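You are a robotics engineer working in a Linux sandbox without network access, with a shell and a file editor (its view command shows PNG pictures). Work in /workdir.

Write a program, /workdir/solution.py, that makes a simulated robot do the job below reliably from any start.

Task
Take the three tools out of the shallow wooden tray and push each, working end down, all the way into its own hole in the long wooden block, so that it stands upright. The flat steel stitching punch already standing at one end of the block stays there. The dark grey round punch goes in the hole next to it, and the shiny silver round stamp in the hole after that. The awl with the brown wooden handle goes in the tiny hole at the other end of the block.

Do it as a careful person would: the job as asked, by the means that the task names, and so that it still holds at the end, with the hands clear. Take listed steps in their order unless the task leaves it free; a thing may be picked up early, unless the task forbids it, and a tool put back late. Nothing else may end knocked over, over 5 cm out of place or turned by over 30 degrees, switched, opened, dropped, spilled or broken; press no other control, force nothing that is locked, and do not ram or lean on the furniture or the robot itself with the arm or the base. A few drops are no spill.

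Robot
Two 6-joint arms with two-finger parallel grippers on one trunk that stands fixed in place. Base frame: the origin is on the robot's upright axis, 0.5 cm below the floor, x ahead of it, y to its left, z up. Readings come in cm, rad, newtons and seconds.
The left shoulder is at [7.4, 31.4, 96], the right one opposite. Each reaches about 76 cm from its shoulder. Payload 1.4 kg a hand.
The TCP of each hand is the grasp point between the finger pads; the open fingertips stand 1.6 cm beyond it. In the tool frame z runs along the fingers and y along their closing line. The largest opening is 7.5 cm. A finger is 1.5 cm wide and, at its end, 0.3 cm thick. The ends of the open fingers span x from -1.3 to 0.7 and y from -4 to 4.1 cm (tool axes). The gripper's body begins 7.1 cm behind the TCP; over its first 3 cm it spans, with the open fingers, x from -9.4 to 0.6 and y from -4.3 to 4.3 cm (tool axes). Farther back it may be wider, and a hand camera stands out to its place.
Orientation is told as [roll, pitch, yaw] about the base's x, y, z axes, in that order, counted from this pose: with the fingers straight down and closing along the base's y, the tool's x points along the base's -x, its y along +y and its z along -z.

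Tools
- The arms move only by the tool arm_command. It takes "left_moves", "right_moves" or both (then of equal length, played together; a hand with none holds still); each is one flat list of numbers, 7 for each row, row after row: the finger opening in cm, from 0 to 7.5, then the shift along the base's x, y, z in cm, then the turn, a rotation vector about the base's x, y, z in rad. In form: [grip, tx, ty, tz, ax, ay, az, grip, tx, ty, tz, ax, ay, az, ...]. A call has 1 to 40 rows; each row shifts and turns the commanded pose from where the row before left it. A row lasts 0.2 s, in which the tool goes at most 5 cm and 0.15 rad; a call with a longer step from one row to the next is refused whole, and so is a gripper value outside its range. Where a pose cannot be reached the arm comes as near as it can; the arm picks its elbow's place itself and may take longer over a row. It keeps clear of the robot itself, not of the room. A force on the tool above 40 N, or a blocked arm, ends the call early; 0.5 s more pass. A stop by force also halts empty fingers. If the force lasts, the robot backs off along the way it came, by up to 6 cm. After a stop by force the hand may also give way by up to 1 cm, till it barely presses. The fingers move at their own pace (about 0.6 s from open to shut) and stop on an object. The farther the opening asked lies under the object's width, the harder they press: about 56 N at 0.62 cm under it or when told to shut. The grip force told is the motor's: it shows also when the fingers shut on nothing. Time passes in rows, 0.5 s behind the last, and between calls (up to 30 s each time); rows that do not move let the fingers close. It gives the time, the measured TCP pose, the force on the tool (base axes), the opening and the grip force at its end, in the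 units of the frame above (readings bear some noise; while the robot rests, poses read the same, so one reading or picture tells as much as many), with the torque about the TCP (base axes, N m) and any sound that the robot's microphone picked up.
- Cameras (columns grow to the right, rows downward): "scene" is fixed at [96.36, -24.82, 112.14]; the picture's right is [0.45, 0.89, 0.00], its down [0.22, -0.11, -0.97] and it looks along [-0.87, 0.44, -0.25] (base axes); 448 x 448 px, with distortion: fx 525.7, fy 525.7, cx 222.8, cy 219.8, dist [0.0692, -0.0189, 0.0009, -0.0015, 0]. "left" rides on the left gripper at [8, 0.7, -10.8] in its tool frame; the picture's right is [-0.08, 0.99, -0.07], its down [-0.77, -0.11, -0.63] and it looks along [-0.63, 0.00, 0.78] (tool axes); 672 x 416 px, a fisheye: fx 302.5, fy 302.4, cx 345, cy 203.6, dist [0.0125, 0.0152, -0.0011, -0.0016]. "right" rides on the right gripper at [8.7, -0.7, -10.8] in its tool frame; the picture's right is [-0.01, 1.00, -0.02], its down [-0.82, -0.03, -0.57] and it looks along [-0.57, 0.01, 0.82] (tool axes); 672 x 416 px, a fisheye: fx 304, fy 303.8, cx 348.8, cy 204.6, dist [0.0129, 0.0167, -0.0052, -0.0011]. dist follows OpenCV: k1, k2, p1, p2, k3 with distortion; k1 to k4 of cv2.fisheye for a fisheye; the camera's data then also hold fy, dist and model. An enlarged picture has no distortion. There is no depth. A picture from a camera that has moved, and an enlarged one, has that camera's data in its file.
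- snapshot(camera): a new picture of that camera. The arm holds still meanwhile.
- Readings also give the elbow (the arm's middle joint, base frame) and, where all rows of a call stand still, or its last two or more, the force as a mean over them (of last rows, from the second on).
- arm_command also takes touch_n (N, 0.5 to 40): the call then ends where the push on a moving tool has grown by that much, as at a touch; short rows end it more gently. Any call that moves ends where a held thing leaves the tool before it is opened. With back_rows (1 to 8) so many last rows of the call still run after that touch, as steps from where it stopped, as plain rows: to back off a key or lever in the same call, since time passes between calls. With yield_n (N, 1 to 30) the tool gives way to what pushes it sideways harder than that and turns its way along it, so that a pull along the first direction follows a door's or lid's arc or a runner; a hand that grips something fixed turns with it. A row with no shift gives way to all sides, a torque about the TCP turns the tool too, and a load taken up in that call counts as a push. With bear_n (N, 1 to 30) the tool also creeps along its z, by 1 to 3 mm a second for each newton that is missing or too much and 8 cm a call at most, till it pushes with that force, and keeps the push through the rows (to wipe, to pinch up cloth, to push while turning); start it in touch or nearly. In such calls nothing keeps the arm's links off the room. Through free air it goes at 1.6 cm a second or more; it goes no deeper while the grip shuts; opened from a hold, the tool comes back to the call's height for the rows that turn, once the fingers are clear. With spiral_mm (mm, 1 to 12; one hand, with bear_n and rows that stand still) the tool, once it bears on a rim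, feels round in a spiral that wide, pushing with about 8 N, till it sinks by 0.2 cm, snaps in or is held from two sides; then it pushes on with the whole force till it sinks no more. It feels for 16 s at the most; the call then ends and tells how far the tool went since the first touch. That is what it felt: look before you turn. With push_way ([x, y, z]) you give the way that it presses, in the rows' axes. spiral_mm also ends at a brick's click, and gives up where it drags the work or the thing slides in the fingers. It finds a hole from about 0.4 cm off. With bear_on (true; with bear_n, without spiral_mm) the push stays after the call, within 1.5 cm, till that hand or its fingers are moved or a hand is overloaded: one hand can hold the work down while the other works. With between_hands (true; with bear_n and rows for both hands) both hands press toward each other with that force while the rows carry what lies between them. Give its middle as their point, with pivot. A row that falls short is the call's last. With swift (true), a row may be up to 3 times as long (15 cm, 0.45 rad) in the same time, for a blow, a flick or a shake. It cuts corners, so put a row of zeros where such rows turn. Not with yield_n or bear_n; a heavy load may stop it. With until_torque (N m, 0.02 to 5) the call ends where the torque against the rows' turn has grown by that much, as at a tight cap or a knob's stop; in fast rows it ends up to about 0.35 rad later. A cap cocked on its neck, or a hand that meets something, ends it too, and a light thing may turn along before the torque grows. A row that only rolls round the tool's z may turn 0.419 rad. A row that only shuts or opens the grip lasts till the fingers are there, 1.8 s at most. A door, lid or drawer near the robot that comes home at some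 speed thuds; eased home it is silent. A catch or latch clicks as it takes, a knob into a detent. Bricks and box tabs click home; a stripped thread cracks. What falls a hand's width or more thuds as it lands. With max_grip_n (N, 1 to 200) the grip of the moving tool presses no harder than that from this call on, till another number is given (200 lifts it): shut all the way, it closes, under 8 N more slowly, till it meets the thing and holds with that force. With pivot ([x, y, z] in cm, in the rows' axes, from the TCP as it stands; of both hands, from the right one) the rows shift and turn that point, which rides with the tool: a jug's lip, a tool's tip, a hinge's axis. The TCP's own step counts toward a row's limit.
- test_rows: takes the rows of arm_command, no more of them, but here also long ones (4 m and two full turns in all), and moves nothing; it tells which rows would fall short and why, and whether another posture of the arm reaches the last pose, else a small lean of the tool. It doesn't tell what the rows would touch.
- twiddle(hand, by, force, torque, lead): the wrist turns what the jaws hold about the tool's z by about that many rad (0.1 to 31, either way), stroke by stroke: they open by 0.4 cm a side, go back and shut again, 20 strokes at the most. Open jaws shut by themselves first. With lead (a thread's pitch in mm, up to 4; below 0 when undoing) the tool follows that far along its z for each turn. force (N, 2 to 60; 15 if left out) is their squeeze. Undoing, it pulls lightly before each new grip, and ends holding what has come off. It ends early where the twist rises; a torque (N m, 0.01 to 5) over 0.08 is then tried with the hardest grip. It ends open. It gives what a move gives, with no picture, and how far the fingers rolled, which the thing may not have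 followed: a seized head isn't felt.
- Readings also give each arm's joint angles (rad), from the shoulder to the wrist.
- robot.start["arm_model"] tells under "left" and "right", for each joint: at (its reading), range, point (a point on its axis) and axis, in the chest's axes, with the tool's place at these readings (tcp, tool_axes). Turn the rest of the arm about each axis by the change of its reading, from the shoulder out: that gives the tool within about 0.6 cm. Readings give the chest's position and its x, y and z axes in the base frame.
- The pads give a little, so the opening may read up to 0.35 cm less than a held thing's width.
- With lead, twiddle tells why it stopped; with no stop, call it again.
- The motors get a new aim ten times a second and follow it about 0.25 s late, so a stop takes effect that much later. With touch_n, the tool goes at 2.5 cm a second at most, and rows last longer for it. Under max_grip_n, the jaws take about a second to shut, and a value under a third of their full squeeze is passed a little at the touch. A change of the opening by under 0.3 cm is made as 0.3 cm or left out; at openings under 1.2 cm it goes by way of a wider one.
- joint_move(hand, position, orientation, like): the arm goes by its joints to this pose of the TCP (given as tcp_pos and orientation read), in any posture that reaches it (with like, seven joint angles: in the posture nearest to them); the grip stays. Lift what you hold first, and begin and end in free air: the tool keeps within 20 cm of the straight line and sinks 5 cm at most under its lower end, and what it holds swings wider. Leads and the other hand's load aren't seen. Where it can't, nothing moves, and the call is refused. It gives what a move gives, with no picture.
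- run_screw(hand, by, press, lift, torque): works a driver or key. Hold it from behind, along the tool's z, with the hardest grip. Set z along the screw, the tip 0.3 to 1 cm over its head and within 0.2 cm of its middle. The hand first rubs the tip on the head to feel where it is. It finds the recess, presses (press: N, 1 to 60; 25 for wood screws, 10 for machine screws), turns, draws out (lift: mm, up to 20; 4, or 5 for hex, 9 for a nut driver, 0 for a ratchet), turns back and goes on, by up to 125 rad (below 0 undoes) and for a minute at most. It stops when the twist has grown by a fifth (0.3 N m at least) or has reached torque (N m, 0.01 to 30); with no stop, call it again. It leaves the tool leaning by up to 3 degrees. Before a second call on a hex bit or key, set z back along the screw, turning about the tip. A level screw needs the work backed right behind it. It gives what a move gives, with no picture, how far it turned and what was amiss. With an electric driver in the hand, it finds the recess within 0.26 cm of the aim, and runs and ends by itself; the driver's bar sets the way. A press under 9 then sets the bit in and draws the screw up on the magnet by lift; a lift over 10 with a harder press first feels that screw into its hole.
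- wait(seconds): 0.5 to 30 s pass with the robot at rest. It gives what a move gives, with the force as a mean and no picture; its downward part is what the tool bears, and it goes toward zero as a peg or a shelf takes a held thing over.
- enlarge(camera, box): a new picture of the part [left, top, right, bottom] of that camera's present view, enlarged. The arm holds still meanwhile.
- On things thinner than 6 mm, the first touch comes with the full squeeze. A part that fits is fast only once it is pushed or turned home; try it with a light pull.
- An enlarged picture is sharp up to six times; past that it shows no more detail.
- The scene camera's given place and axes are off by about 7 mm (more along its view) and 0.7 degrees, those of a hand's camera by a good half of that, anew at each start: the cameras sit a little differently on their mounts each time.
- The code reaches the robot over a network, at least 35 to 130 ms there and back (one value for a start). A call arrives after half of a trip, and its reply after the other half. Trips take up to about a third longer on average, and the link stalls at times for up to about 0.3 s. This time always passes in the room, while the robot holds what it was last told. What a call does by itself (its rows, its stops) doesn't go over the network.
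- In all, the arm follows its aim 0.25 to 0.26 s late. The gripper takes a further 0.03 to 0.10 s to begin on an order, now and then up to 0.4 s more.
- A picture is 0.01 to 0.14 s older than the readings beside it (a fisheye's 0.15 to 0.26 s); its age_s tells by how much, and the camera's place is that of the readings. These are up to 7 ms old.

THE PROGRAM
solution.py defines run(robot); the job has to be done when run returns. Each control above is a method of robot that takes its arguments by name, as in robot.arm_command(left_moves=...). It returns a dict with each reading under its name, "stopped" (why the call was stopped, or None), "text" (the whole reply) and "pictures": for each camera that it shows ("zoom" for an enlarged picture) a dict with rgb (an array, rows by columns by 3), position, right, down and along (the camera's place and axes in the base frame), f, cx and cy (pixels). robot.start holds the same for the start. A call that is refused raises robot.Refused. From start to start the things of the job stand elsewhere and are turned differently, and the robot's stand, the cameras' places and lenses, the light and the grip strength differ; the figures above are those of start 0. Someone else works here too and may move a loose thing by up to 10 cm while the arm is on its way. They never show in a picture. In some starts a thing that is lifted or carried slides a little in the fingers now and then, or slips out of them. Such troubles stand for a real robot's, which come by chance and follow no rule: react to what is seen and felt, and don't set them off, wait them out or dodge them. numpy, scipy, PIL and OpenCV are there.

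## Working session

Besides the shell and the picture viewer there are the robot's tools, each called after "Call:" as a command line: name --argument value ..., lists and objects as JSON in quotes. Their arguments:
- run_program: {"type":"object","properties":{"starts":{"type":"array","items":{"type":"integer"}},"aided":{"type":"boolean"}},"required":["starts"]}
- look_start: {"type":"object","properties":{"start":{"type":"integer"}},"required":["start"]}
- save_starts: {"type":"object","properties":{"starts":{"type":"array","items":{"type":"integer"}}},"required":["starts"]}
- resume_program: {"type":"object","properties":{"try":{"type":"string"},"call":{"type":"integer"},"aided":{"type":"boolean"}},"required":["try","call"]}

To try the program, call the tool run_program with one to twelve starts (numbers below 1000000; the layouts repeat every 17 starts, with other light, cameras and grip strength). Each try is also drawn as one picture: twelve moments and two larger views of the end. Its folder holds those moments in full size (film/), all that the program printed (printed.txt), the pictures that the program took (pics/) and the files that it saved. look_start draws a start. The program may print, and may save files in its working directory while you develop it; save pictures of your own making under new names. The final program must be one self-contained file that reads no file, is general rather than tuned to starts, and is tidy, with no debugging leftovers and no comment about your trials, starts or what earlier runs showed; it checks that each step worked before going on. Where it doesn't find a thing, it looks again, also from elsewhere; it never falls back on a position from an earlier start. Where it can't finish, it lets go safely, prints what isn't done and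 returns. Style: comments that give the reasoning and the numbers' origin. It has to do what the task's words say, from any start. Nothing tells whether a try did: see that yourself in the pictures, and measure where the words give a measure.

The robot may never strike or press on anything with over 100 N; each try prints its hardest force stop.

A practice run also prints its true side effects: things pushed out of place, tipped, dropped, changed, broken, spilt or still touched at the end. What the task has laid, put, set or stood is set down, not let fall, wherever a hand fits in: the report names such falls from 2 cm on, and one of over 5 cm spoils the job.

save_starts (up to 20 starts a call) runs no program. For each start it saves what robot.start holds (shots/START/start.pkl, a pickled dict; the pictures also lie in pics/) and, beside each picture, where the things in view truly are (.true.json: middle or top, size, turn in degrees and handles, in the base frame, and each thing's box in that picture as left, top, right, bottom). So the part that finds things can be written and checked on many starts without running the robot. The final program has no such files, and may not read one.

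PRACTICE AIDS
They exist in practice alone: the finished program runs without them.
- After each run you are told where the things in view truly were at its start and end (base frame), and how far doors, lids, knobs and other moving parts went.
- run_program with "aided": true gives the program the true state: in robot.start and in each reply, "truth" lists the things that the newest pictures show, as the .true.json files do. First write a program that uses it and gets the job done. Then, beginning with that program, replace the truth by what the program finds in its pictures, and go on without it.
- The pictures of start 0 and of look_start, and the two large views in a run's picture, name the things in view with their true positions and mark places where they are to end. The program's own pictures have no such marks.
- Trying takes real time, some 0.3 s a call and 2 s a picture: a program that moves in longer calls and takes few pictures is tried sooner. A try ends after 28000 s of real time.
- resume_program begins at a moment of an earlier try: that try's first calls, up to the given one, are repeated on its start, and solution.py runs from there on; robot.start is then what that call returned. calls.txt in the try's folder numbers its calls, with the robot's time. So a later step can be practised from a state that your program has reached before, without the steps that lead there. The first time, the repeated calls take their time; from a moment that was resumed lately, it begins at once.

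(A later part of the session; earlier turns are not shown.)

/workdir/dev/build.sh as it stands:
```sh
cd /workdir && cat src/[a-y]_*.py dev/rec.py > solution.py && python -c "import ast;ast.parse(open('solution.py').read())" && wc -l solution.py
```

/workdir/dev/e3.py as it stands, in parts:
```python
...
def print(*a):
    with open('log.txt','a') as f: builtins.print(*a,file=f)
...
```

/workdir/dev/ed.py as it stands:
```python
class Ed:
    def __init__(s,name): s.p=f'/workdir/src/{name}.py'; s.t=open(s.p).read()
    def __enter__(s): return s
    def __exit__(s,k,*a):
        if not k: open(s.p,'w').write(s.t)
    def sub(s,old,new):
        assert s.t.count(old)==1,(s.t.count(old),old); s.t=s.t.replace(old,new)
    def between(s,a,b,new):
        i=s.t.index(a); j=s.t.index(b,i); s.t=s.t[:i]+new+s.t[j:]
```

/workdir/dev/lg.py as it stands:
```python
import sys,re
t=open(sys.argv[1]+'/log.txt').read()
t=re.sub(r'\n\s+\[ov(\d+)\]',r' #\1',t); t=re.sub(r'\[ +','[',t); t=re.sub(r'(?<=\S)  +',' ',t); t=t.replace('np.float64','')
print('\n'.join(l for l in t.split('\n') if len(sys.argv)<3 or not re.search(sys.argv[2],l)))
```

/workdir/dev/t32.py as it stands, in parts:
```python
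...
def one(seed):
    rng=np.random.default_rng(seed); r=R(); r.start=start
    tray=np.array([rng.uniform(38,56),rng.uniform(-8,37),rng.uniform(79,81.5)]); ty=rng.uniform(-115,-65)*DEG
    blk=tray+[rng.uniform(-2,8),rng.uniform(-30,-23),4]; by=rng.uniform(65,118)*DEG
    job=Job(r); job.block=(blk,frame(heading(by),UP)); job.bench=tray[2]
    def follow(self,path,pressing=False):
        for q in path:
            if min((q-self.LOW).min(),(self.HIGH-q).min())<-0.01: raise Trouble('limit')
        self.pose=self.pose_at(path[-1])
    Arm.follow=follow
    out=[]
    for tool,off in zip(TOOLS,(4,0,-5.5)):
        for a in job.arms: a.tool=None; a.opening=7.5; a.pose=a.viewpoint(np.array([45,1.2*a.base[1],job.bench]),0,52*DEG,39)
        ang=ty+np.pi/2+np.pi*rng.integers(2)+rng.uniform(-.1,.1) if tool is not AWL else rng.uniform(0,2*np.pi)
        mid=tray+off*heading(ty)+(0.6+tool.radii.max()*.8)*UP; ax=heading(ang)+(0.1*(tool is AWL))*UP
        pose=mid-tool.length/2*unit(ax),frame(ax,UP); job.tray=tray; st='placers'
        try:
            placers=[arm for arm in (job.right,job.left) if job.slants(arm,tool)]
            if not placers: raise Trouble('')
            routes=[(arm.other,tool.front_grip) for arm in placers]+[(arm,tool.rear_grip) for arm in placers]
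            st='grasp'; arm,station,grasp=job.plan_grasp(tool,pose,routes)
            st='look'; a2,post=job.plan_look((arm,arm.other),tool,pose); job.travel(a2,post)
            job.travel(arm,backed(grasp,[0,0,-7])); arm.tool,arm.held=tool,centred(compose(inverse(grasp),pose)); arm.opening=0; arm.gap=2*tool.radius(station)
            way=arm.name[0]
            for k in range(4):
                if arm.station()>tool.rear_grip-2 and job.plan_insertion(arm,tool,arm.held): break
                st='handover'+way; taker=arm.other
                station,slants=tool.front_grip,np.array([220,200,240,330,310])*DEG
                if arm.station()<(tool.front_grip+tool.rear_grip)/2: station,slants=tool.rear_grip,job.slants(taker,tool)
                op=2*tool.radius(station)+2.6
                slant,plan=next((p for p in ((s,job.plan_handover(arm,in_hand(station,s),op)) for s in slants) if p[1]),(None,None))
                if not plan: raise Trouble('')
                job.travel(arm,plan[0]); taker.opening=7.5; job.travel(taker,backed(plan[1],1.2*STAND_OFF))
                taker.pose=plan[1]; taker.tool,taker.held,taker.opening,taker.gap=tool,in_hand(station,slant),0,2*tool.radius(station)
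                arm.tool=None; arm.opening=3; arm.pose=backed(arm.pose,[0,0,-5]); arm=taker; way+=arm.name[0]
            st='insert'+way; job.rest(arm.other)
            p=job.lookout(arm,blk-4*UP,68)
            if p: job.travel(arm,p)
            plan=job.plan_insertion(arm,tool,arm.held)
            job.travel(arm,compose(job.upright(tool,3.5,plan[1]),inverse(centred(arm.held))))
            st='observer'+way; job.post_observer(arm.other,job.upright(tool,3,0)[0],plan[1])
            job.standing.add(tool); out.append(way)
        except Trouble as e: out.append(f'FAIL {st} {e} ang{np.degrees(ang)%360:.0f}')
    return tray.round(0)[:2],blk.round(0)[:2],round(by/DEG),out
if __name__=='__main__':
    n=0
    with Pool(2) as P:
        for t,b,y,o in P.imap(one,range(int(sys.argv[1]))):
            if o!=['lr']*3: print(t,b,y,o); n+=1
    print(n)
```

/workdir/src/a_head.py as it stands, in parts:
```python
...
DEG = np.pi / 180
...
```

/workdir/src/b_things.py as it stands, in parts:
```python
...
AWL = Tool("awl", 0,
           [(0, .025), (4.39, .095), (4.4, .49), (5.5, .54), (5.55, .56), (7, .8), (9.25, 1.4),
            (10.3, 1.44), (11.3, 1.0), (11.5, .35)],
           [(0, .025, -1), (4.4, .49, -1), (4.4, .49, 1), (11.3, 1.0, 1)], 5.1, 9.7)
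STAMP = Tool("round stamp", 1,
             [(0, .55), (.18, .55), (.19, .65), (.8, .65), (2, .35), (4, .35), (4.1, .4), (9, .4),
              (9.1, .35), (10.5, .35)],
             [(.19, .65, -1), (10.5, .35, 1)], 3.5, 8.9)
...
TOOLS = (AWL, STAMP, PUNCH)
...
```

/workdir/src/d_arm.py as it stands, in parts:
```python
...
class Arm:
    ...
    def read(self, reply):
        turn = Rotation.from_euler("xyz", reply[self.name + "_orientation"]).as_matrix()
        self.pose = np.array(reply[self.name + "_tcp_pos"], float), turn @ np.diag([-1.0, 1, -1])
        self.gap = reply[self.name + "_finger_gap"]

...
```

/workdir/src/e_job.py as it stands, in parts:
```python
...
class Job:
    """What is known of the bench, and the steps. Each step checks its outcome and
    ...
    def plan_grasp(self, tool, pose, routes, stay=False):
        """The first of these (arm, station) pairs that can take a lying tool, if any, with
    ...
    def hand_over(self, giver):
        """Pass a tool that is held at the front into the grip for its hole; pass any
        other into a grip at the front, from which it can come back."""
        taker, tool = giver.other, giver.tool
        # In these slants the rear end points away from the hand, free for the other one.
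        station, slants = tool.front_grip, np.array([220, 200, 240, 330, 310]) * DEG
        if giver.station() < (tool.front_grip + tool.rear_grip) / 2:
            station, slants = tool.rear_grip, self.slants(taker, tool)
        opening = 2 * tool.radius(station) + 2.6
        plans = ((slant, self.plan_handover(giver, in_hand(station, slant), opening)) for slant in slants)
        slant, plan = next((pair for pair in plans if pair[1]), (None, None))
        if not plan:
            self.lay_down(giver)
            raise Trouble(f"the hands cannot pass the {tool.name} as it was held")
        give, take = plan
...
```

View /workdir/dev/m.png

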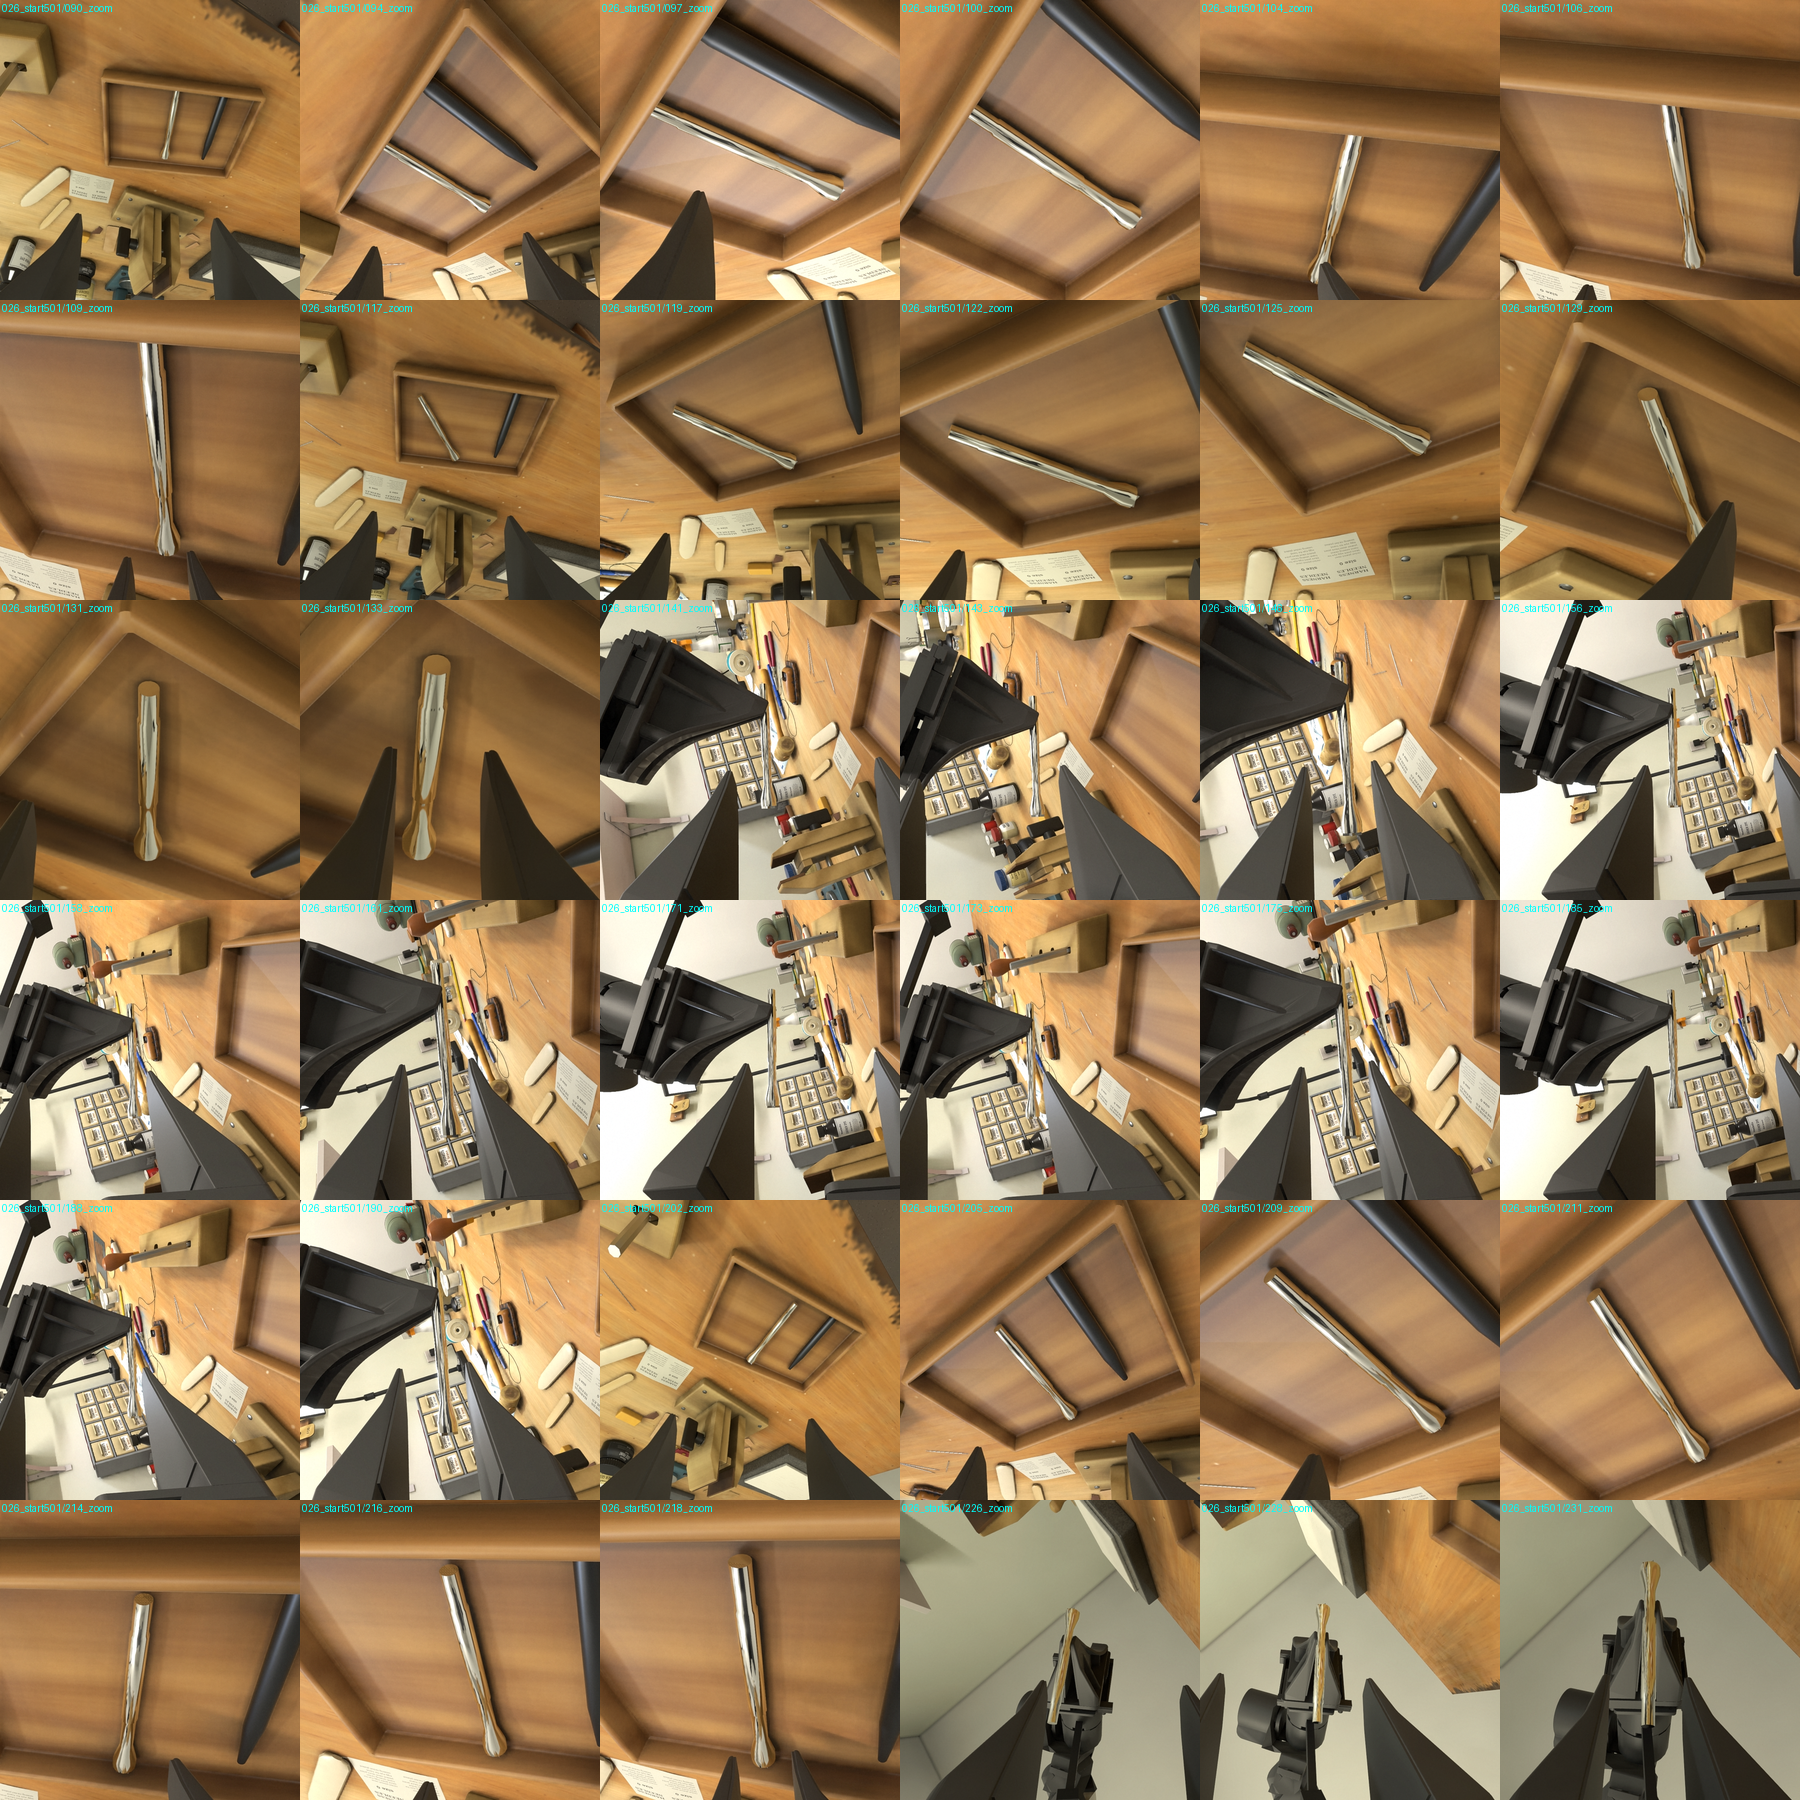

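```bash
cd /workdir && grep -n enlarge runs/026_start501/calls.txt | sed -n 38,42p; sed -n 116,134p runs/026_start501/calls.txt; cat > solution.py <<'E'
def run(robot):
    print({k: robot.start[k] for k in ("left_finger_gap", "right_finger_gap", "left_grip_force")})
    robot.enlarge(camera="right", box=[230, 110, 480, 360])
    robot.enlarge(camera="left", box=[230, 140, 480, 390])
E
```

```text
98:98 262.8 s enlarge
100:100 265.1 s enlarge
103:103 280.6 s enlarge
105:105 283.0 s enlarge
107:107 290.8 s enlarge
116 309.9 s enlarge
117 327.0 s arm_command
118 327.1 s enlarge
119 331.1 s arm_command
120 332.2 s arm_command
121 333.2 s arm_command
122 335.8 s arm_command
123 341.5 s arm_command
124 343.5 s arm_command
125 349.8 s arm_command
126 351.0 s arm_command
127 351.1 s enlarge
128 353.4 s arm_command
129 353.4 s enlarge
130 368.3 s arm_command
131 368.4 s enlarge
132 372.8 s arm_command
133 373.8 s arm_command
134 374.8 s arm_command
```

Call:
resume_program --try "026_start501" --call 120

```text
start 501: the program ran to its end; ended at 332 s after 2 calls; force stops 0; side effects: star stamp is still touched; picture: runs/027_start501/film.png
truly, at the start (base frame, cm): round hole punch middle [50.5, 1.6, 81.3], turned -77.0 degrees; round hole punch hole top [50.4, -26.5, 81.0], turned -77.0 degrees; star stamp middle [51.9, -3.9, 81.3], turned -77.0 degrees; star stamp hole top [51.6, -31.1, 81.0], turned -77.0 degrees; scratch awl middle [53.0, -6.3, 82.0], turned 147.0 degrees; awl hole top [52.7, -35.8, 81.0], turned -77.0 degrees; stitching punch middle [49.3, -21.8, 86.5], turned 103.0 degrees; tool block middle [51.0, -28.8, 82.2], turned -77.0 degrees; finished work tray middle [52.5, -3.0, 81.4], turned -77.0 degrees; waxed thread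 middle [62.9, -42.1, 80.3]
truly, at the end (base frame, cm): round hole punch middle [50.0, 1.6, 81.3], turned -78.0 degrees; round hole punch hole top [50.5, -26.5, 81.0], turned -77.0 degrees; star stamp middle [52.9, -5.3, 95.3], turned 8.0 degrees; star stamp hole top [51.6, -31.1, 81.0], turned -77.0 degrees; scratch awl middle [52.9, -35.8, 86.8], turned 104.0 degrees; awl hole top [52.7, -35.8, 81.0], turned -77.0 degrees; stitching punch middle [49.3, -21.8, 86.5], turned 103.0 degrees; finished work tray middle [51.9, -3.0, 81.4], turned -78.0 degrees; clamp screw middle [70.6, -4.3, 88.7], turned to 0.0 degrees (shut 0.0, open 720.0); clamp jaw middle [71.3, 3.4, 88.9], slid to 0.0 (shut 0.0, open 0.8); spare harness needle middle [60.5, -21.7, 80.3], turned -118.0 degrees; opened needle packet middle [68.9, -11.9, 80.3], its own corners [[65.4, -8.5, 80.3], [65.8, -15.7, 80.3], [72.4, -15.4, 80.3], [72.0, -8.2, 80.3]], 100% lying open; tool block middle [51.0, -28.8, 82.2], turned -77.0 degrees; broken needle point middle [63.9, -24.9, 80.3], turned -49.0 degrees; spare harness needle middle [62.4, -28.8, 80.3], turned -134.0 degrees; bone folder middle [72.2, -20.0, 80.5], turned -29.0 degrees
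truly, parts that move: thread burner button slides from 0 (shut) to 2 (open) mm: -0 at the start, -0 to -0 on the way, -0 at the end; clamp screw turns from 0 (shut) to 720 (open) degrees: 0 at the start, 0 to 0 on the way, 0 at the end; clamp jaw slides from 0 (shut) to 8 (open) mm: 0 at the start, 0 to 0 on the way, 0 at the end; pliers handle turns from 11 (shut) to 0 (open) degrees: 11 at the start, 11 to 11 on the way, 11 at the end
{'left_finger_gap': 0.97, 'right_finger_gap': 0.62, 'left_grip_force': 56.8}
```

```bash
cd /workdir && cp old/final_026.py solution.py && d=$(ls -d runs/027*) && python dev/mont.py 2 600 $d/pics/*zoom.png
```

```text
(no output)
```

View /workdir/dev/m.png

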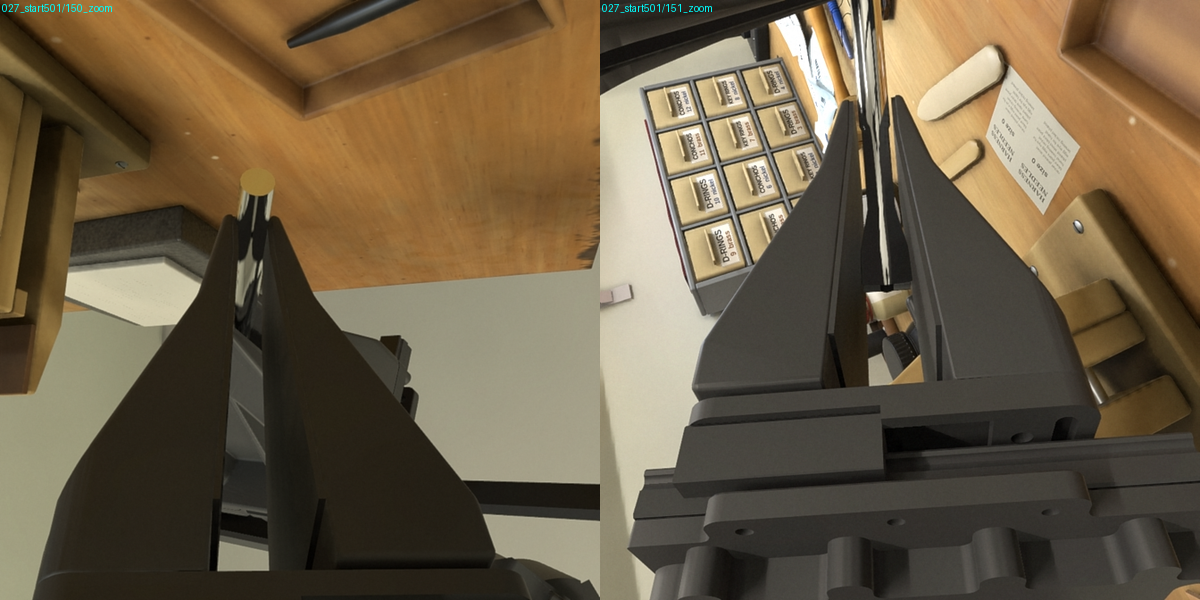

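```bash
cd /workdir && grep -c "grasp right" runs/0{1[7-9],2[0-4]}_*/log.txt | grep -v ':0'; python - <<'E'
s=open('/workdir/dev/t32.py').read()
s=s.replace("routes=[(arm.other,tool.front_grip) for arm in placers]+[(arm,tool.rear_grip) for arm in placers]","routes=[(job.right,tool.rear_grip)]")
s=s.replace("ang=ty+np.pi/2+np.pi*rng.integers(2)+rng.uniform(-.1,.1) if tool is not AWL else rng.uniform(0,2*np.pi)","ang=rng.uniform(0,2*np.pi)")
s=s.replace("rng.uniform(-8,37)","rng.uniform(-8,8)")
s=s.replace("st='grasp'; arm,station,grasp=job.plan_grasp(tool,pose,routes)","st='grasp'; pl=job.plan_grasp(tool,pose,routes)\n            if not pl: out.append('-'); continue\n            arm,station,grasp=pl")
s=s.replace("np.array([220,200,240,330,310])","np.array(eval(sys.argv[2]))")
s=s.replace("way+=arm.name[0]","way+=arm.name[0]+(str(round(slant/DEG)) if slant>2 else '')")
s=s[:s.index("if __name__")]+'''if __name__=='__main__':
    from collections import Counter
    C=Counter()
    with Pool(2) as P:
        for t,b,y,o in P.imap(one,range(int(sys.argv[1]))):
            for tool,x in zip(TOOLS,o): C[tool.name,x.split(' ang')[0]]+=1
    for k in sorted(C): print(k,C[k])
'''
open('/workdir/dev/t35.py','w').write(s)
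E
time python dev/t35.py 30 "[220,200,240,330,310]"; time python dev/t35.py 30 "[180,330,310]"
```

```text
runs/017_start110/log.txt:2
runs/019_start212/log.txt:3
runs/024_start409/log.txt:2
runs/024_start411/log.txt:3
('awl', 'rl220r') 30
('round punch', '-') 6
('round punch', 'rl220r') 24
('round stamp', '-') 2
('round stamp', 'rl220r') 28
('awl', 'rl180r') 30
('round punch', '-') 6
('round punch', 'rl180r') 24
('round stamp', '-') 2
('round stamp', 'rl180r') 28
real	0m48.565s
user	1m31.707s
sys	0m1.553s

real	0m46.840s
user	1m28.643s
sys	0m1.627s
```

```bash
cd /workdir && python - <<'E'
exec(open('dev/ed.py').read())
with Ed('e_job') as e:
    e.sub('''        # In these slants the rear end points away from the hand, free for the other one.
        station, slants = tool.front_grip, np.array([220, 200, 240, 330, 310]) * DEG
''','''        # In these slants the rear end points away from the hand, free for the other one. In the
        # first two the working end lies between the fingers, where the stamp's head is too wide.
        station, slants = tool.front_grip, np.array([220, 200, 180, 330, 310]) * DEG
        if tool is STAMP:
            slants = slants[2:]
''')
E
sh dev/build.sh && cat >> solution.py <<'E'

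# experiment only: prefer the route with two hand-overs
_pg=Job.plan_grasp
def _p(self,tool,pose,routes,stay=False):
    return _pg(self,tool,pose,sorted(routes,key=lambda r:(r[0].name!='right',-r[1])),stay)
Job.plan_grasp=_p
E
```

```text
1717 solution.py
```

Call:
run_program --starts '[501,502,508,509]' --aided true

```text
start 501: the program ran to its end; ended at 759 s after 249 calls; force stops 0; side effects: round punch is still touched; picture: runs/028_start501/film.png
truly, at the start (base frame, cm): round hole punch middle [50.5, 1.6, 81.3], turned -77.0 degrees; round hole punch hole top [50.4, -26.5, 81.0], turned -77.0 degrees; star stamp middle [51.9, -3.9, 81.3], turned -77.0 degrees; star stamp hole top [51.6, -31.1, 81.0], turned -77.0 degrees; scratch awl middle [53.0, -6.3, 82.0], turned 147.0 degrees; awl hole top [52.7, -35.8, 81.0], turned -77.0 degrees; stitching punch middle [49.3, -21.8, 86.5], turned 103.0 degrees; tool block middle [51.0, -28.8, 82.2], turned -77.0 degrees; finished work tray middle [52.5, -3.0, 81.4], turned -77.0 degrees; waxed thread middle [62.9, -42.1, 80.3]
truly, at the end (base frame, cm): round hole punch middle [32.3, 36.0, 103.0], turned 4.0 degrees; round hole punch hole top [50.5, -26.5, 81.0], turned -77.0 degrees; star stamp middle [51.7, -31.1, 86.3], turned 151.0 degrees; star stamp hole top [51.6, -31.1, 81.0], turned -77.0 degrees; scratch awl middle [52.9, -35.9, 86.8], turned -3.0 degrees; awl hole top [52.7, -35.8, 81.0], turned -77.0 degrees; stitching punch middle [49.3, -21.8, 86.5], turned 103.0 degrees; tool block middle [51.0, -28.8, 82.2], turned -77.0 degrees; spare harness needle middle [62.5, -29.6, 80.3], turned -149.0 degrees; spare harness needle middle [62.4, -28.8, 80.3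], turned -134.0 degrees; waxed thread middle [62.9, -42.1, 80.3]; spare harness needle middle [60.5, -21.7, 80.3], turned -118.0 degrees; broken needle point middle [63.9, -24.9, 80.3], turned -49.0 degrees; car key fob unlock button middle [69.7, -34.8, 81.8], slid to -0.0 (shut 0.0, open 0.1); car key fob lock button middle [70.3, -36.0, 81.8], slid to -0.0 (shut 0.0, open 0.1); finished work tray middle [51.0, -3.4, 81.4], turned -76.0 degrees
truly, parts that move: thread burner button slides from 0 (shut) to 2 (open) mm: -0 at the start, -0 to -0 on the way, -0 at the end; car key fob unlock button slides from 0 (shut) to 1 (open) mm: -0 at the start, -0 to -0 on the way, -0 at the end; car key fob lock button slides from 0 (shut) to 1 (open) mm: -0 at the start, -0 to -0 on the way, -0 at the end; clamp screw turns from 0 (shut) to 720 (open) degrees: 0 at the start, 0 to 0 on the way, 0 at the end; clamp jaw slides from 0 (shut) to 8 (open) mm: 0 at the start, 0 to 0 on the way, 0 at the end
two looks at the awl do not agree
the round punch seems to be held the wrong way round
the round punch seems to be held the wrong way round
the right hand got no firm hold of the round punch
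the round punch seems to be held the wrong way round
there is no place to lay the round punch down
there is no place to lay the round punch down
there is no place to lay the round punch down
there is no place to lay the round punch down
there is no place to lay the round punch down
there is no place to lay the round punch down
there is no place to lay the round punch down
there is no place to lay the round punch down
there is no place to lay the round punch down
there is no place to lay the round punch down
there is no place to lay the round punch down
there is no place to lay the round punch down
there is no place to lay the round punch down
there is no place to lay the round punch down
Not done: the round punch is not in its hole.

start 502: the program ran to its end; ended at 849 s after 298 calls; force stops 0; side effects: none; picture: runs/028_start502/film.png
truly, at the start (base frame, cm): round hole punch middle [45.2, 4.9, 80.4], turned -105.0 degrees; round hole punch hole top [46.4, -24.2, 80.1], turned -73.0 degrees; star stamp middle [43.7, -0.9, 80.4], turned -104.0 degrees; star stamp hole top [47.8, -28.7, 80.1], turned -73.0 degrees; scratch awl middle [43.8, -4.6, 81.1], turned 21.0 degrees; awl hole top [49.2, -33.3, 80.1], turned -73.0 degrees; stitching punch middle [44.9, -19.6, 85.6], turned 107.0 degrees; tool block middle [47.1, -26.5, 81.3], turned -73.0 degrees; finished work tray middle [44.8, -1.4, 80.5], turned -105.0 degrees; thread burner middle [55.4, -49.4, 80.1], turned -20.0 degrees; waxed thread middle [64.4, -38.1, 79.7]; leather key fob holder middle [68.0, -28.6, 80.5], turned -147.0 degrees; punching pad middle [70.2, 36.8, 82.8], turned -92.0 degrees; opened needle packet middle [63.3, -6.2, 79.4], its own corners [[59.5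, -3.1, 79.3], [60.6, -10.2, 79.3], [67.1, -9.3, 79.3], [66.1, -2.2, 79.3]], 100% lying open; bone folder middle [67.3, -13.9, 79.6], turned -24.0 degrees; granite slab middle [70.2, 36.8, 80.9], turned -89.0 degrees
truly, at the end (base frame, cm): round hole punch middle [46.5, -24.2, 85.1], turned -22.0 degrees; round hole punch hole top [46.4, -24.2, 80.1], turned -73.0 degrees; star stamp middle [47.9, -28.8, 85.3], turned 122.0 degrees; star stamp hole top [47.8, -28.7, 80.1], turned -73.0 degrees; scratch awl middle [49.6, -33.2, 85.8], turned 107.0 degrees; awl hole top [49.2, -33.3, 80.1], turned -73.0 degrees; stitching punch middle [45.0, -19.6, 85.6], turned 107.0 degrees; tool block middle [47.1, -26.5, 81.3], turned -73.0 degrees; thread burner middle [55.4, -49.4, 80.1], turned -20.0 degrees; thread burner button middle [56.7, -49.8, 81.0], slid to -0.0 (shut 0.0, open 0.2); spare harness needle middle [55.6, -22.4, 79.3], turned -117.0 degrees; spare harness needle middle [57.9, -23.8, 79.3], turned -83.0 degrees; harness needle middle [63.1, -41.3, 79.4], turned 46.0 degrees; waxed thread middle [64.4, -38.1, 79.7]; car key fob unlock button middle [66.3, -28.8, 80.9], slid to -0.0 (shut 0.0, open 0.1); car key fob lock button middle [67.0, -30.0, 80.9], slid to -0.0 (shut 0.0, open 0.1)
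truly, parts that move: thread burner button slides from 0 (shut) to 2 (open) mm: -0 at the start, -0 to -0 on the way, -0 at the end; car key fob unlock button slides from 0 (shut) to 1 (open) mm: -0 at the start, -0 to -0 on the way, -0 at the end; car key fob lock button slides from 0 (shut) to 1 (open) mm: -0 at the start, -0 to -0 on the way, -0 at the end; clamp screw turns from 0 (shut) to 720 (open) degrees: 0 at the start, 0 to 0 on the way, 0 at the end; clamp jaw slides from 0 (shut) to 8 (open) mm: 0 at the start, 0 to 0 on the way, -0 at the end; red key loop ring turns from -140 (shut) to 140 (open) degrees: -0 at the start, -0 to -0 on the way, -0 at the end
the awl is no longer where it was seen
the awl is not where it was expected
the awl is not where it was expected

start 508: the program ran to its end; ended at 438 s after 135 calls; force stops 0; side effects: awl is still touched; picture: runs/028_start508/film.png
truly, at the start (base frame, cm): round hole punch middle [47.1, 4.7, 80.8], turned -101.0 degrees; round hole punch hole top [51.3, -26.7, 80.5], turned -67.0 degrees; star stamp middle [46.1, -1.2, 80.8], turned -101.0 degrees; star stamp hole top [53.2, -31.1, 80.5], turned -67.0 degrees; scratch awl middle [46.4, -4.8, 81.5], turned 25.0 degrees; awl hole top [55.0, -35.5, 80.5], turned -67.0 degrees; stitching punch middle [49.5, -22.3, 86.0], turned 127.0 degrees; tool block middle [52.2, -28.9, 81.7], turned -67.0 degrees; finished work tray middle [47.1, -1.5, 80.9], turned -101.0 degrees; clamp jaw middle [65.8, 17.6, 88.3], slid to 0.0 (shut 0.0, open 0.8); punching pad middle [69.7, 45.5, 83.2], turned -88.0 degrees; granite slab middle [69.7, 45.5, 81.2], turned -85.0 degrees; waxed thread middle [67.3, -30.7, 80.0]
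truly, at the end (base frame, cm): round hole punch middle [47.1, 4.7, 80.8], turned -101.0 degrees; round hole punch hole top [51.3, -26.7, 80.5], turned -67.0 degrees; star stamp middle [46.1, -1.2, 80.8], turned -101.0 degrees; star stamp hole top [53.2, -31.1, 80.5], turned -67.0 degrees; scratch awl middle [32.3, 36.5, 102.4], turned -99.0 degrees; awl hole top [55.0, -35.5, 80.5], turned -67.0 degrees; stitching punch middle [49.5, -22.3, 86.0], turned 127.0 degrees; tool block middle [52.2, -28.9, 81.7], turned -67.0 degrees; clamp jaw middle [65.8, 17.6, 88.3], slid to 0.0 (shut 0.0, open 0.8); waxed thread middle [67.3, -30.7, 80.0]; punching pad middle [69.7, 45.5, 83.2], turned -88.0 degrees; finished work tray middle [47.1, -1.5, 80.9], turned -101.0 degrees; granite slab middle [69.7, 45.5, 81.2], turned -85.0 degrees
truly, parts that move: clamp jaw slides from 0 (shut) to 8 (open) mm: 0 at the start, 0 to 0 on the way, 0 at the end; car key fob unlock button slides from 0 (shut) to 1 (open) mm: -0 at the start, -0 to -0 on the way, -0 at the end; clamp screw turns from 0 (shut) to 720 (open) degrees: 0 at the start, 0 to 0 on the way, 0 at the end; car key fob lock button slides from 0 (shut) to 1 (open) mm: -0 at the start, -0 to -0 on the way, -0 at the end
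the left hand got no firm hold of the awl
two looks at the awl do not agree
the awl is held out beyond the right hand's reach
the awl is not where it was expected
the awl is not where it was expected
the awl is not where it was expected
there is no place to lay the awl down
there is no place to lay the awl down
there is no place to lay the awl down
there is no place to lay the awl down
there is no place to lay the awl down
there is no place to lay the awl down
there is no place to lay the awl down
there is no place to lay the awl down
there is no place to lay the awl down
there is no place to lay the awl down
there is no place to lay the awl down
there is no place to lay the awl down
there is no place to lay the awl down
there is no place to lay the awl down
there is no place to lay the awl down
there is no place to lay the awl down
there is no place to lay the awl down
there is no place to lay the awl down
there is no place to lay the awl down
there is no place to lay the awl down
there is no place to lay the awl down
there is no place to lay the awl down
there is no place to lay the awl down
there is no place to lay the awl down
Not done: the awl is not in its hole.
Not done: the round stamp is not in its hole.
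Not done: the round punch is not in its hole.

start 509: the program ran to its end; ended at 889 s after 280 calls; force stops 0; side effects: awl is still touched; picture: runs/028_start509/film.png
truly, at the start (base frame, cm): round hole punch middle [44.9, 4.0, 80.6], turned -96.0 degrees; round hole punch hole top [46.5, -23.2, 80.3], turned -88.0 degrees; star stamp middle [44.5, -1.6, 80.6], turned -96.0 degrees; star stamp hole top [46.7, -28.0, 80.3], turned -88.0 degrees; scratch awl middle [44.7, -4.3, 81.3], turned 128.0 degrees; awl hole top [46.8, -32.8, 80.3], turned -88.0 degrees; stitching punch middle [46.3, -18.4, 85.8], turned 92.0 degrees; tool block middle [46.6, -25.6, 81.5], turned -88.0 degrees; spare harness needle middle [58.5, -26.8, 79.6], turned -82.0 degrees; finished work tray middle [45.3, -1.0, 80.7], turned -96.0 degrees; waxed thread middle [58.4, -40.5, 79.6]; thread burner middle [53.4, -52.0, 80.4], turned -55.0 degrees; thread burner button middle [54.2, -53.1, 81.3], slid to -0.0 (shut 0.0, open 0.2); leather key fob holder middle [67.3, -32.8, 80.7], turned -151.0 degrees; opened needle packet middle [64.3, -10.1, 79.6], its own corners [[60.8, -6.7, 79.6], [61.3, -13.9, 79.6], [67.9, -13.4, 79.6], [67.4, -6.3, 79.6]], 100% lying open; bone folder middle [67.7, -18.1, 79.9], turned -28.0 degrees
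truly, at the end (base frame, cm): round hole punch middle [44.9, 4.0, 80.6], turned -96.0 degrees; round hole punch hole top [48.7, -23.3, 80.3], turned -96.0 degrees; star stamp middle [44.5, -1.6, 80.6], turned -96.0 degrees; star stamp hole top [48.2, -28.0, 80.3], turned -96.0 degrees; scratch awl middle [32.8, 37.0, 104.2], turned -75.0 degrees; awl hole top [47.7, -32.8, 80.3], turned -96.0 degrees; stitching punch middle [48.9, -18.4, 85.8], turned 84.0 degrees; tool block middle [48.5, -25.6, 81.5], turned -96.0 degrees; thread burner middle [53.4, -52.0, 80.4], turned -55.0 degrees; waxed thread middle [58.4, -40.5, 79.6]; spare harness needle middle [58.5, -26.8, 79.6], turned -82.0 degrees; broken needle point middle [58.0, -15.4, 79.6], turned -107.0 degrees; leather key fob holder middle [67.3, -32.8, 80.7], turned -151.0 degrees; finished work tray middle [45.3, -1.0, 80.7], turned -96.0 degrees
truly, parts that move: thread burner button slides from 0 (shut) to 2 (open) mm: -0 at the start, -0 to -0 on the way, -0 at the end; car key fob unlock button slides from 0 (shut) to 1 (open) mm: -0 at the start, -0 to -0 on the way, -0 at the end; car key fob lock button slides from 0 (shut) to 1 (open) mm: -0 at the start, -0 to -0 on the way, -0 at the end; clamp screw turns from 0 (shut) to 720 (open) degrees: 0 at the start, 0 to 0 on the way, 0 at the end; clamp jaw slides from 0 (shut) to 8 (open) mm: 0 at the start, 0 to 0 on the way, 0 at the end
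the awl is no longer where it was seen
two looks at the awl do not agree
the block is no longer where it was seen
the block is no longer where it was seen
the block is no longer where it was seen
the block is no longer where it was seen
the awl lay where no hand could take it
the fingers do not get hold of the awl
the awl is not where it was expected
the awl seems to be held the wrong way round
the awl is not where it was expected
the awl is not where it was expected
there is no place to lay the awl down
there is no place to lay the awl down
there is no place to lay the awl down
there is no place to lay the awl down
there is no place to lay the awl down
there is no place to lay the awl down
there is no place to lay the awl down
there is no place to lay the awl down
there is no place to lay the awl down
there is no place to lay the awl down
there is no place to lay the awl down
there is no place to lay the awl down
there is no place to lay the awl down
there is no place to lay the awl down
there is no place to lay the awl down
there is no place to lay the awl down
there is no place to lay the awl down
there is no place to lay the awl down
there is no place to lay the awl down
there is no place to lay the awl down
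there is no place to lay the awl down
there is no place to lay the awl down
there is no place to lay the awl down
Not done: the awl is not in its hole.
Not done: the round stamp is not in its hole.
Not done: the round punch is not in its hole.
```

```bash
cd /workdir && cp old/final_026.py solution.py; X='travel|block |steer|pad|posts|no place|=====|lying|examine'; echo 501; python dev/lg.py runs/028_start501 "$X|sight" | cut -c1-200 | tail -32; echo 508;  python dev/lg.py runs/028_start508 "$X" | cut -c1-200 | sed -n 4,45p
```

```text
501
measure [(0.91)] [(1.8)] [50.47 1.93 81.2 ] [-0.32 -0.22 0.75] [-0.98 -0.21 0. ] [-0.02 0.71 -0.06] [(1.83, 0.4), (1.94, 0.5)] #050 #051
  grasp right 8.7 (1, 25) 0 0.45
glance 0.95 [-0.08 0.16 0.02] [-0.13 0.65 -0.26] #052
down [-0.49 0.2 -0.4 ] [-4.8, -2.9, 1.6]
  take right 0.86 [3.3, 0.5, 1.3] [-5.4, -4.2, 0.6]
  handover [56.37 9.87 96.84] [-0.68 -0.68 -0.26] 0.37 2.02 5 [0.63 0.65 1.15 0.63 0.1 -0.12] [-0.13 0.84 1.19 0.53 -1.13 -0.59]
measure [(1.03), (0.68)] [(1.74), (0.98)] [52.43 5.14 94.84] [0.73 0.52 1.47] [-0.7 -0.65 -0.31] [-2.04 0.82 2.42] [] #053 #054
glance 1.05 [-0.34 0.12 -0.29] [-0.24 -0.7 0.29] #055
  take left 0.9 [-6.6, 1.2, 1.5] [-0.2, 0.0, -1.6]
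  handover [55.37 10.71 94.25] [-0.48 -0.84 0.26] 0.31 2.53 14 [-0.11 0.86 1.28 0.52 -1.16 -1.27] [0.63 0.42 2.03 -0.51 -0.2 1.71]
measure [(0.8), (0.71)] [(1.0), (1.09)] [52.73 4.32 91.7 ] [-2.07 -3.38 0.25] [0.1 0.99 0.02] [34.63 -145.7 -24.65] [] #056 #057
TROUBLE 197 585.4 the round punch seems to be held the wrong way round
  handover [55.37 11.97 94.25] [-0.48 -0.84 0.26] 0.3 2.53 14 [-0.08 0.87 1.26 0.59 -1.17 -1.21] [0.65 0.44 2. -0.5 -0.22 1.72]
measure [(0.71), (0.72)] [(0.86), (1.12)] [53.13 4.82 91.51] [-2.95 -3.85 0.41] [0. 1. 0.05] [28.44 -141.53 -20.67] [] #058 #059
TROUBLE 204 618.1 the round punch seems to be held the wrong way round
  handover [55.37 13.26 94.25] [-0.48 -0.84 0.26] 0.29 2.53 14 [-0.06 0.88 1.23 0.66 -1.18 -1.15] [0.68 0.47 1.96 -0.48 -0.25 1.73]
measure [(0.64), (0.51)] [(1.2), (0.65)] [56.52 10.07 93.6 ] [-0.54 -0.67 4.14] [-0.01 -1. 0.03] [-2.87 31.97 2.21] [] #060 #061
measure [(0.53)] [(1.15)] [56.48 8.32 95.68] [-1.48 1.78 -1.43] [-0.44 -0.85 0.29] [3.74 -30.11 -4.71] [] #062 #063
glance 0.7 [0.52 0.09 -0.76] [0.18 0.26 -0.13] #064
  take right 0.0 [-6.3, -1.8, -0.1] [-5.1, -2.0, 0.5]
TROUBLE 221 683.9 the right hand got no firm hold of the round punch
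  handover [51.37 14.69 94.25] [-0.48 -0.84 0.26] 0.33 2.65 15 [-0.03 0.73 1.49 0.61 -1.19 -1.09] [0.77 0.45 2.13 -0.78 -0.34 1.5 ]
measure [(0.62), (0.69)] [(0.73), (1.0)] [50.99 10.51 90.65] [-0.28 -4.1 2.94] [0.71 0.7 -0.08] [73.61 134.27 -50.61] [] #065 #066
TROUBLE 229 707.3 the round punch seems to be held the wrong way round
block? [51.1 -28.95 80.55] 0.96 [51.42 -28.22 84.39] [0.01 -0. 1. ]
  inspect awl 0.77 [0.01 -0.01 -3.05] [-0.01 0. 1. ] #067
  inspect round stamp 0.74 [-0.01 0. -1.8 ] [-0.01 0. 1. ] #068
block? [51.62 -28.3 80.55] 0.96 [51.35 -28.22 84.42] [0.02 -0.01 1. ]
  inspect awl 0.77 [0.02 -0.01 -3.15] [-0.01 0. 1. ] #069
  inspect round stamp 0.7 [-0. 0. -1.9] [-0.01 0. 1. ] #070
END 759.3 ['awl', 'round stamp']

508
  grasp right 9.7 (-1, 5) 0 0.37
measure [(0.73), (0.37)] [(1.48), (0.73)] [46.59 -3.25 81.47] [-0.08 -0.21 0.07] [0.25 -0.97 0.01] [0.49 -0.03 0.27] [(0.7200000286102295, 15.0), (0.6499999761581421, 14.0)] #001 #002
  grasp right 9.7 (-1, 5) 0 0.37
measure [(0.88)] [(1.57)] [46.33 -3.7 81.8 ] [-0.34 -0.35 -0.36] [0.23 -0.97 0.01] [-0.08 0.03 0.85] [(0.6200000047683716, 15.0), (0.6399999856948853, 16.0)] #003 #004
  grasp right 9.7 (-1, 5) 0 0.37
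glance 0.72 [-0.03 -0.15 0.22] [0.03 -2.43 -0.13] #005
down [-0.02 0.25 -0.92] [-0.7, -0.8, 4.0]
  take right 2.69 [3.0, -1.0, 2.0] [-2.4, -1.7, 2.9]
  handover [45.34 0.36 95.51] [0.25 -0.93 -0.26] 0.36 2.94 16 [0.25 0.5 1.5 0.87 0.36 1.63] [-0.73 0.38 2.19 -0.61 0.31 -1.65]
measure [(0.66), (0.72)] [(1.38), (1.19)] [48.16 -3.56 93.59] [-1.4 0.22 1.3 ] [0.1 -0.97 -0.22] [-0.1 9.29 0.08] [] #006 #007
glance 0.79 [0.03 0.22 1.37] [0.24 3.13 -0.27] #008
  take left 0.0 [-3.8, 2.3, 0.0] [4.1, 1.4, 0.4]
TROUBLE 42 122.5 the left hand got no firm hold of the awl
  handover [45.34 0.36 95.51] [0.25 -0.93 -0.26] 0.36 2.94 16 [0.25 0.5 1.5 0.87 0.36 1.63] [-0.73 0.38 2.19 -0.61 0.31 -1.65]
measure [(0.85), (0.63)] [(1.7), (1.17)] [47.39 -4.44 93.91] [-0.17 0.04 0.96] [0.32 -0.91 -0.28] [-0.03 -4.12 0.04] [] #009 #010
glance 0.87 [-1.86 0.24 -0.51] [-2.37 1.3 2.8 ] #011
TROUBLE 52 168.0 two looks at the awl do not agree
  handover [45.34 0.36 95.51] [0.25 -0.93 -0.26] 0.36 2.94 16 [0.25 0.5 1.5 0.87 0.36 1.63] [-0.73 0.38 2.19 -0.61 0.31 -1.65]
measure [(0.74), (0.69)] [(1.46), (1.06)] [46.35 -4.73 94.29] [0.5 0.14 -0.07] [0.26 -0.93 -0.26] [0.36 -0.7 -0.43] [] #012 #013
glance 0.73 [-0.22 0.04 0.11] [-0.13 0.97 0.17] #014
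  take left 1.33 [-3.5, 1.6, 0.1] [-4.5, -0.7, -1.5]
  handover [45.28 6.59 94.02] [0.26 -0.97 -0. ] 0.29 2.39 8 [-0.57 0.42 2.44 -1.09 0.11 -1.76] [0.25 0.75 1.38 0.77 0.96 1.55]
measure [(0.53), (0.35)] [(0.97), (0.62)] [45.44 6.02 96.51] [4.7 0.82 2.05] [0.17 -0.92 -0.36] [-7.87 18.65 5.69] [] #015 #016
measure [(0.5)] [(0.87)] [45.63 6.71 95.77] [-0.31 0.16 0.97] [0.16 -0.92 -0.35] [-0.1 -0.59 0.31] [] #017 #018
TROUBLE 78 264.2 the awl is held out beyond the right hand's reach
  handover [45.28 6.93 97.02] [0.26 -0.97 -0. ] 0.29 2.39 8 [-0.56 0.3 2.43 -0.96 0.1 -1.76] [0.25 0.72 1.31 0.86 0.96 1.56]
measure [(0.39), (0.46)] [(0.99), (0.87)] [45.67 5.28 100.8 ] [4.63 0.83 0.96] [0.25 -0.96 -0.15] [-2.46 8.72 1.74] [] #019 #020
TROUBLE 85 290.4 the awl is not where it was expected
  handover [45.28 7.13 94.02] [0.26 -0.97 -0. ] 0.29 2.39 8 [-0.55 0.42 2.45 -1.1 0.1 -1.76] [0.26 0.75 1.38 0.75 0.96 1.57]
measure [(0.51), (0.38)] [(0.86), (0.56)] [45.63 7.66 95.61] [4.49 0.9 3.4 ] [0.18 -0.91 -0.38] [-7.6 20.33 5.46] [] #021 #022
measure [(0.49)] [(0.83)] [45.78 6.58 96.24] [-0.09 0.04 -1.26] [0.18 -0.92 -0.36] [0.28 -1.54 0.03] [] #023 #024
TROUBLE 97 342.0 the awl is not where it was expected
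  handover [45.28 7.53 94.02] [0.26 -0.97 -0. ] 0.3 2.39 8 [-0.54 0.41 2.46 -1.1 0.09 -1.76] [0.27 0.75 1.38 0.74 0.96 1.58]
measure [(0.52), (0.44)] [(1.13), (0.74)] [47.19 3.76 94.81] [0.95 1.02 0.43] [0.24 -0.94 -0.23] [-3.28 12.76 2.3 ] [] #025 #026
measure [(0.49)] [(0.99)] [47.36 3.23 94.91] [-0.25 0.06 -0.52] [0.23 -0.95 -0.2 ] [0.04 -1.94 0.18] [] #027 #028
TROUBLE 109 386.9 the awl is not where it was expected
END 437.9 []
```

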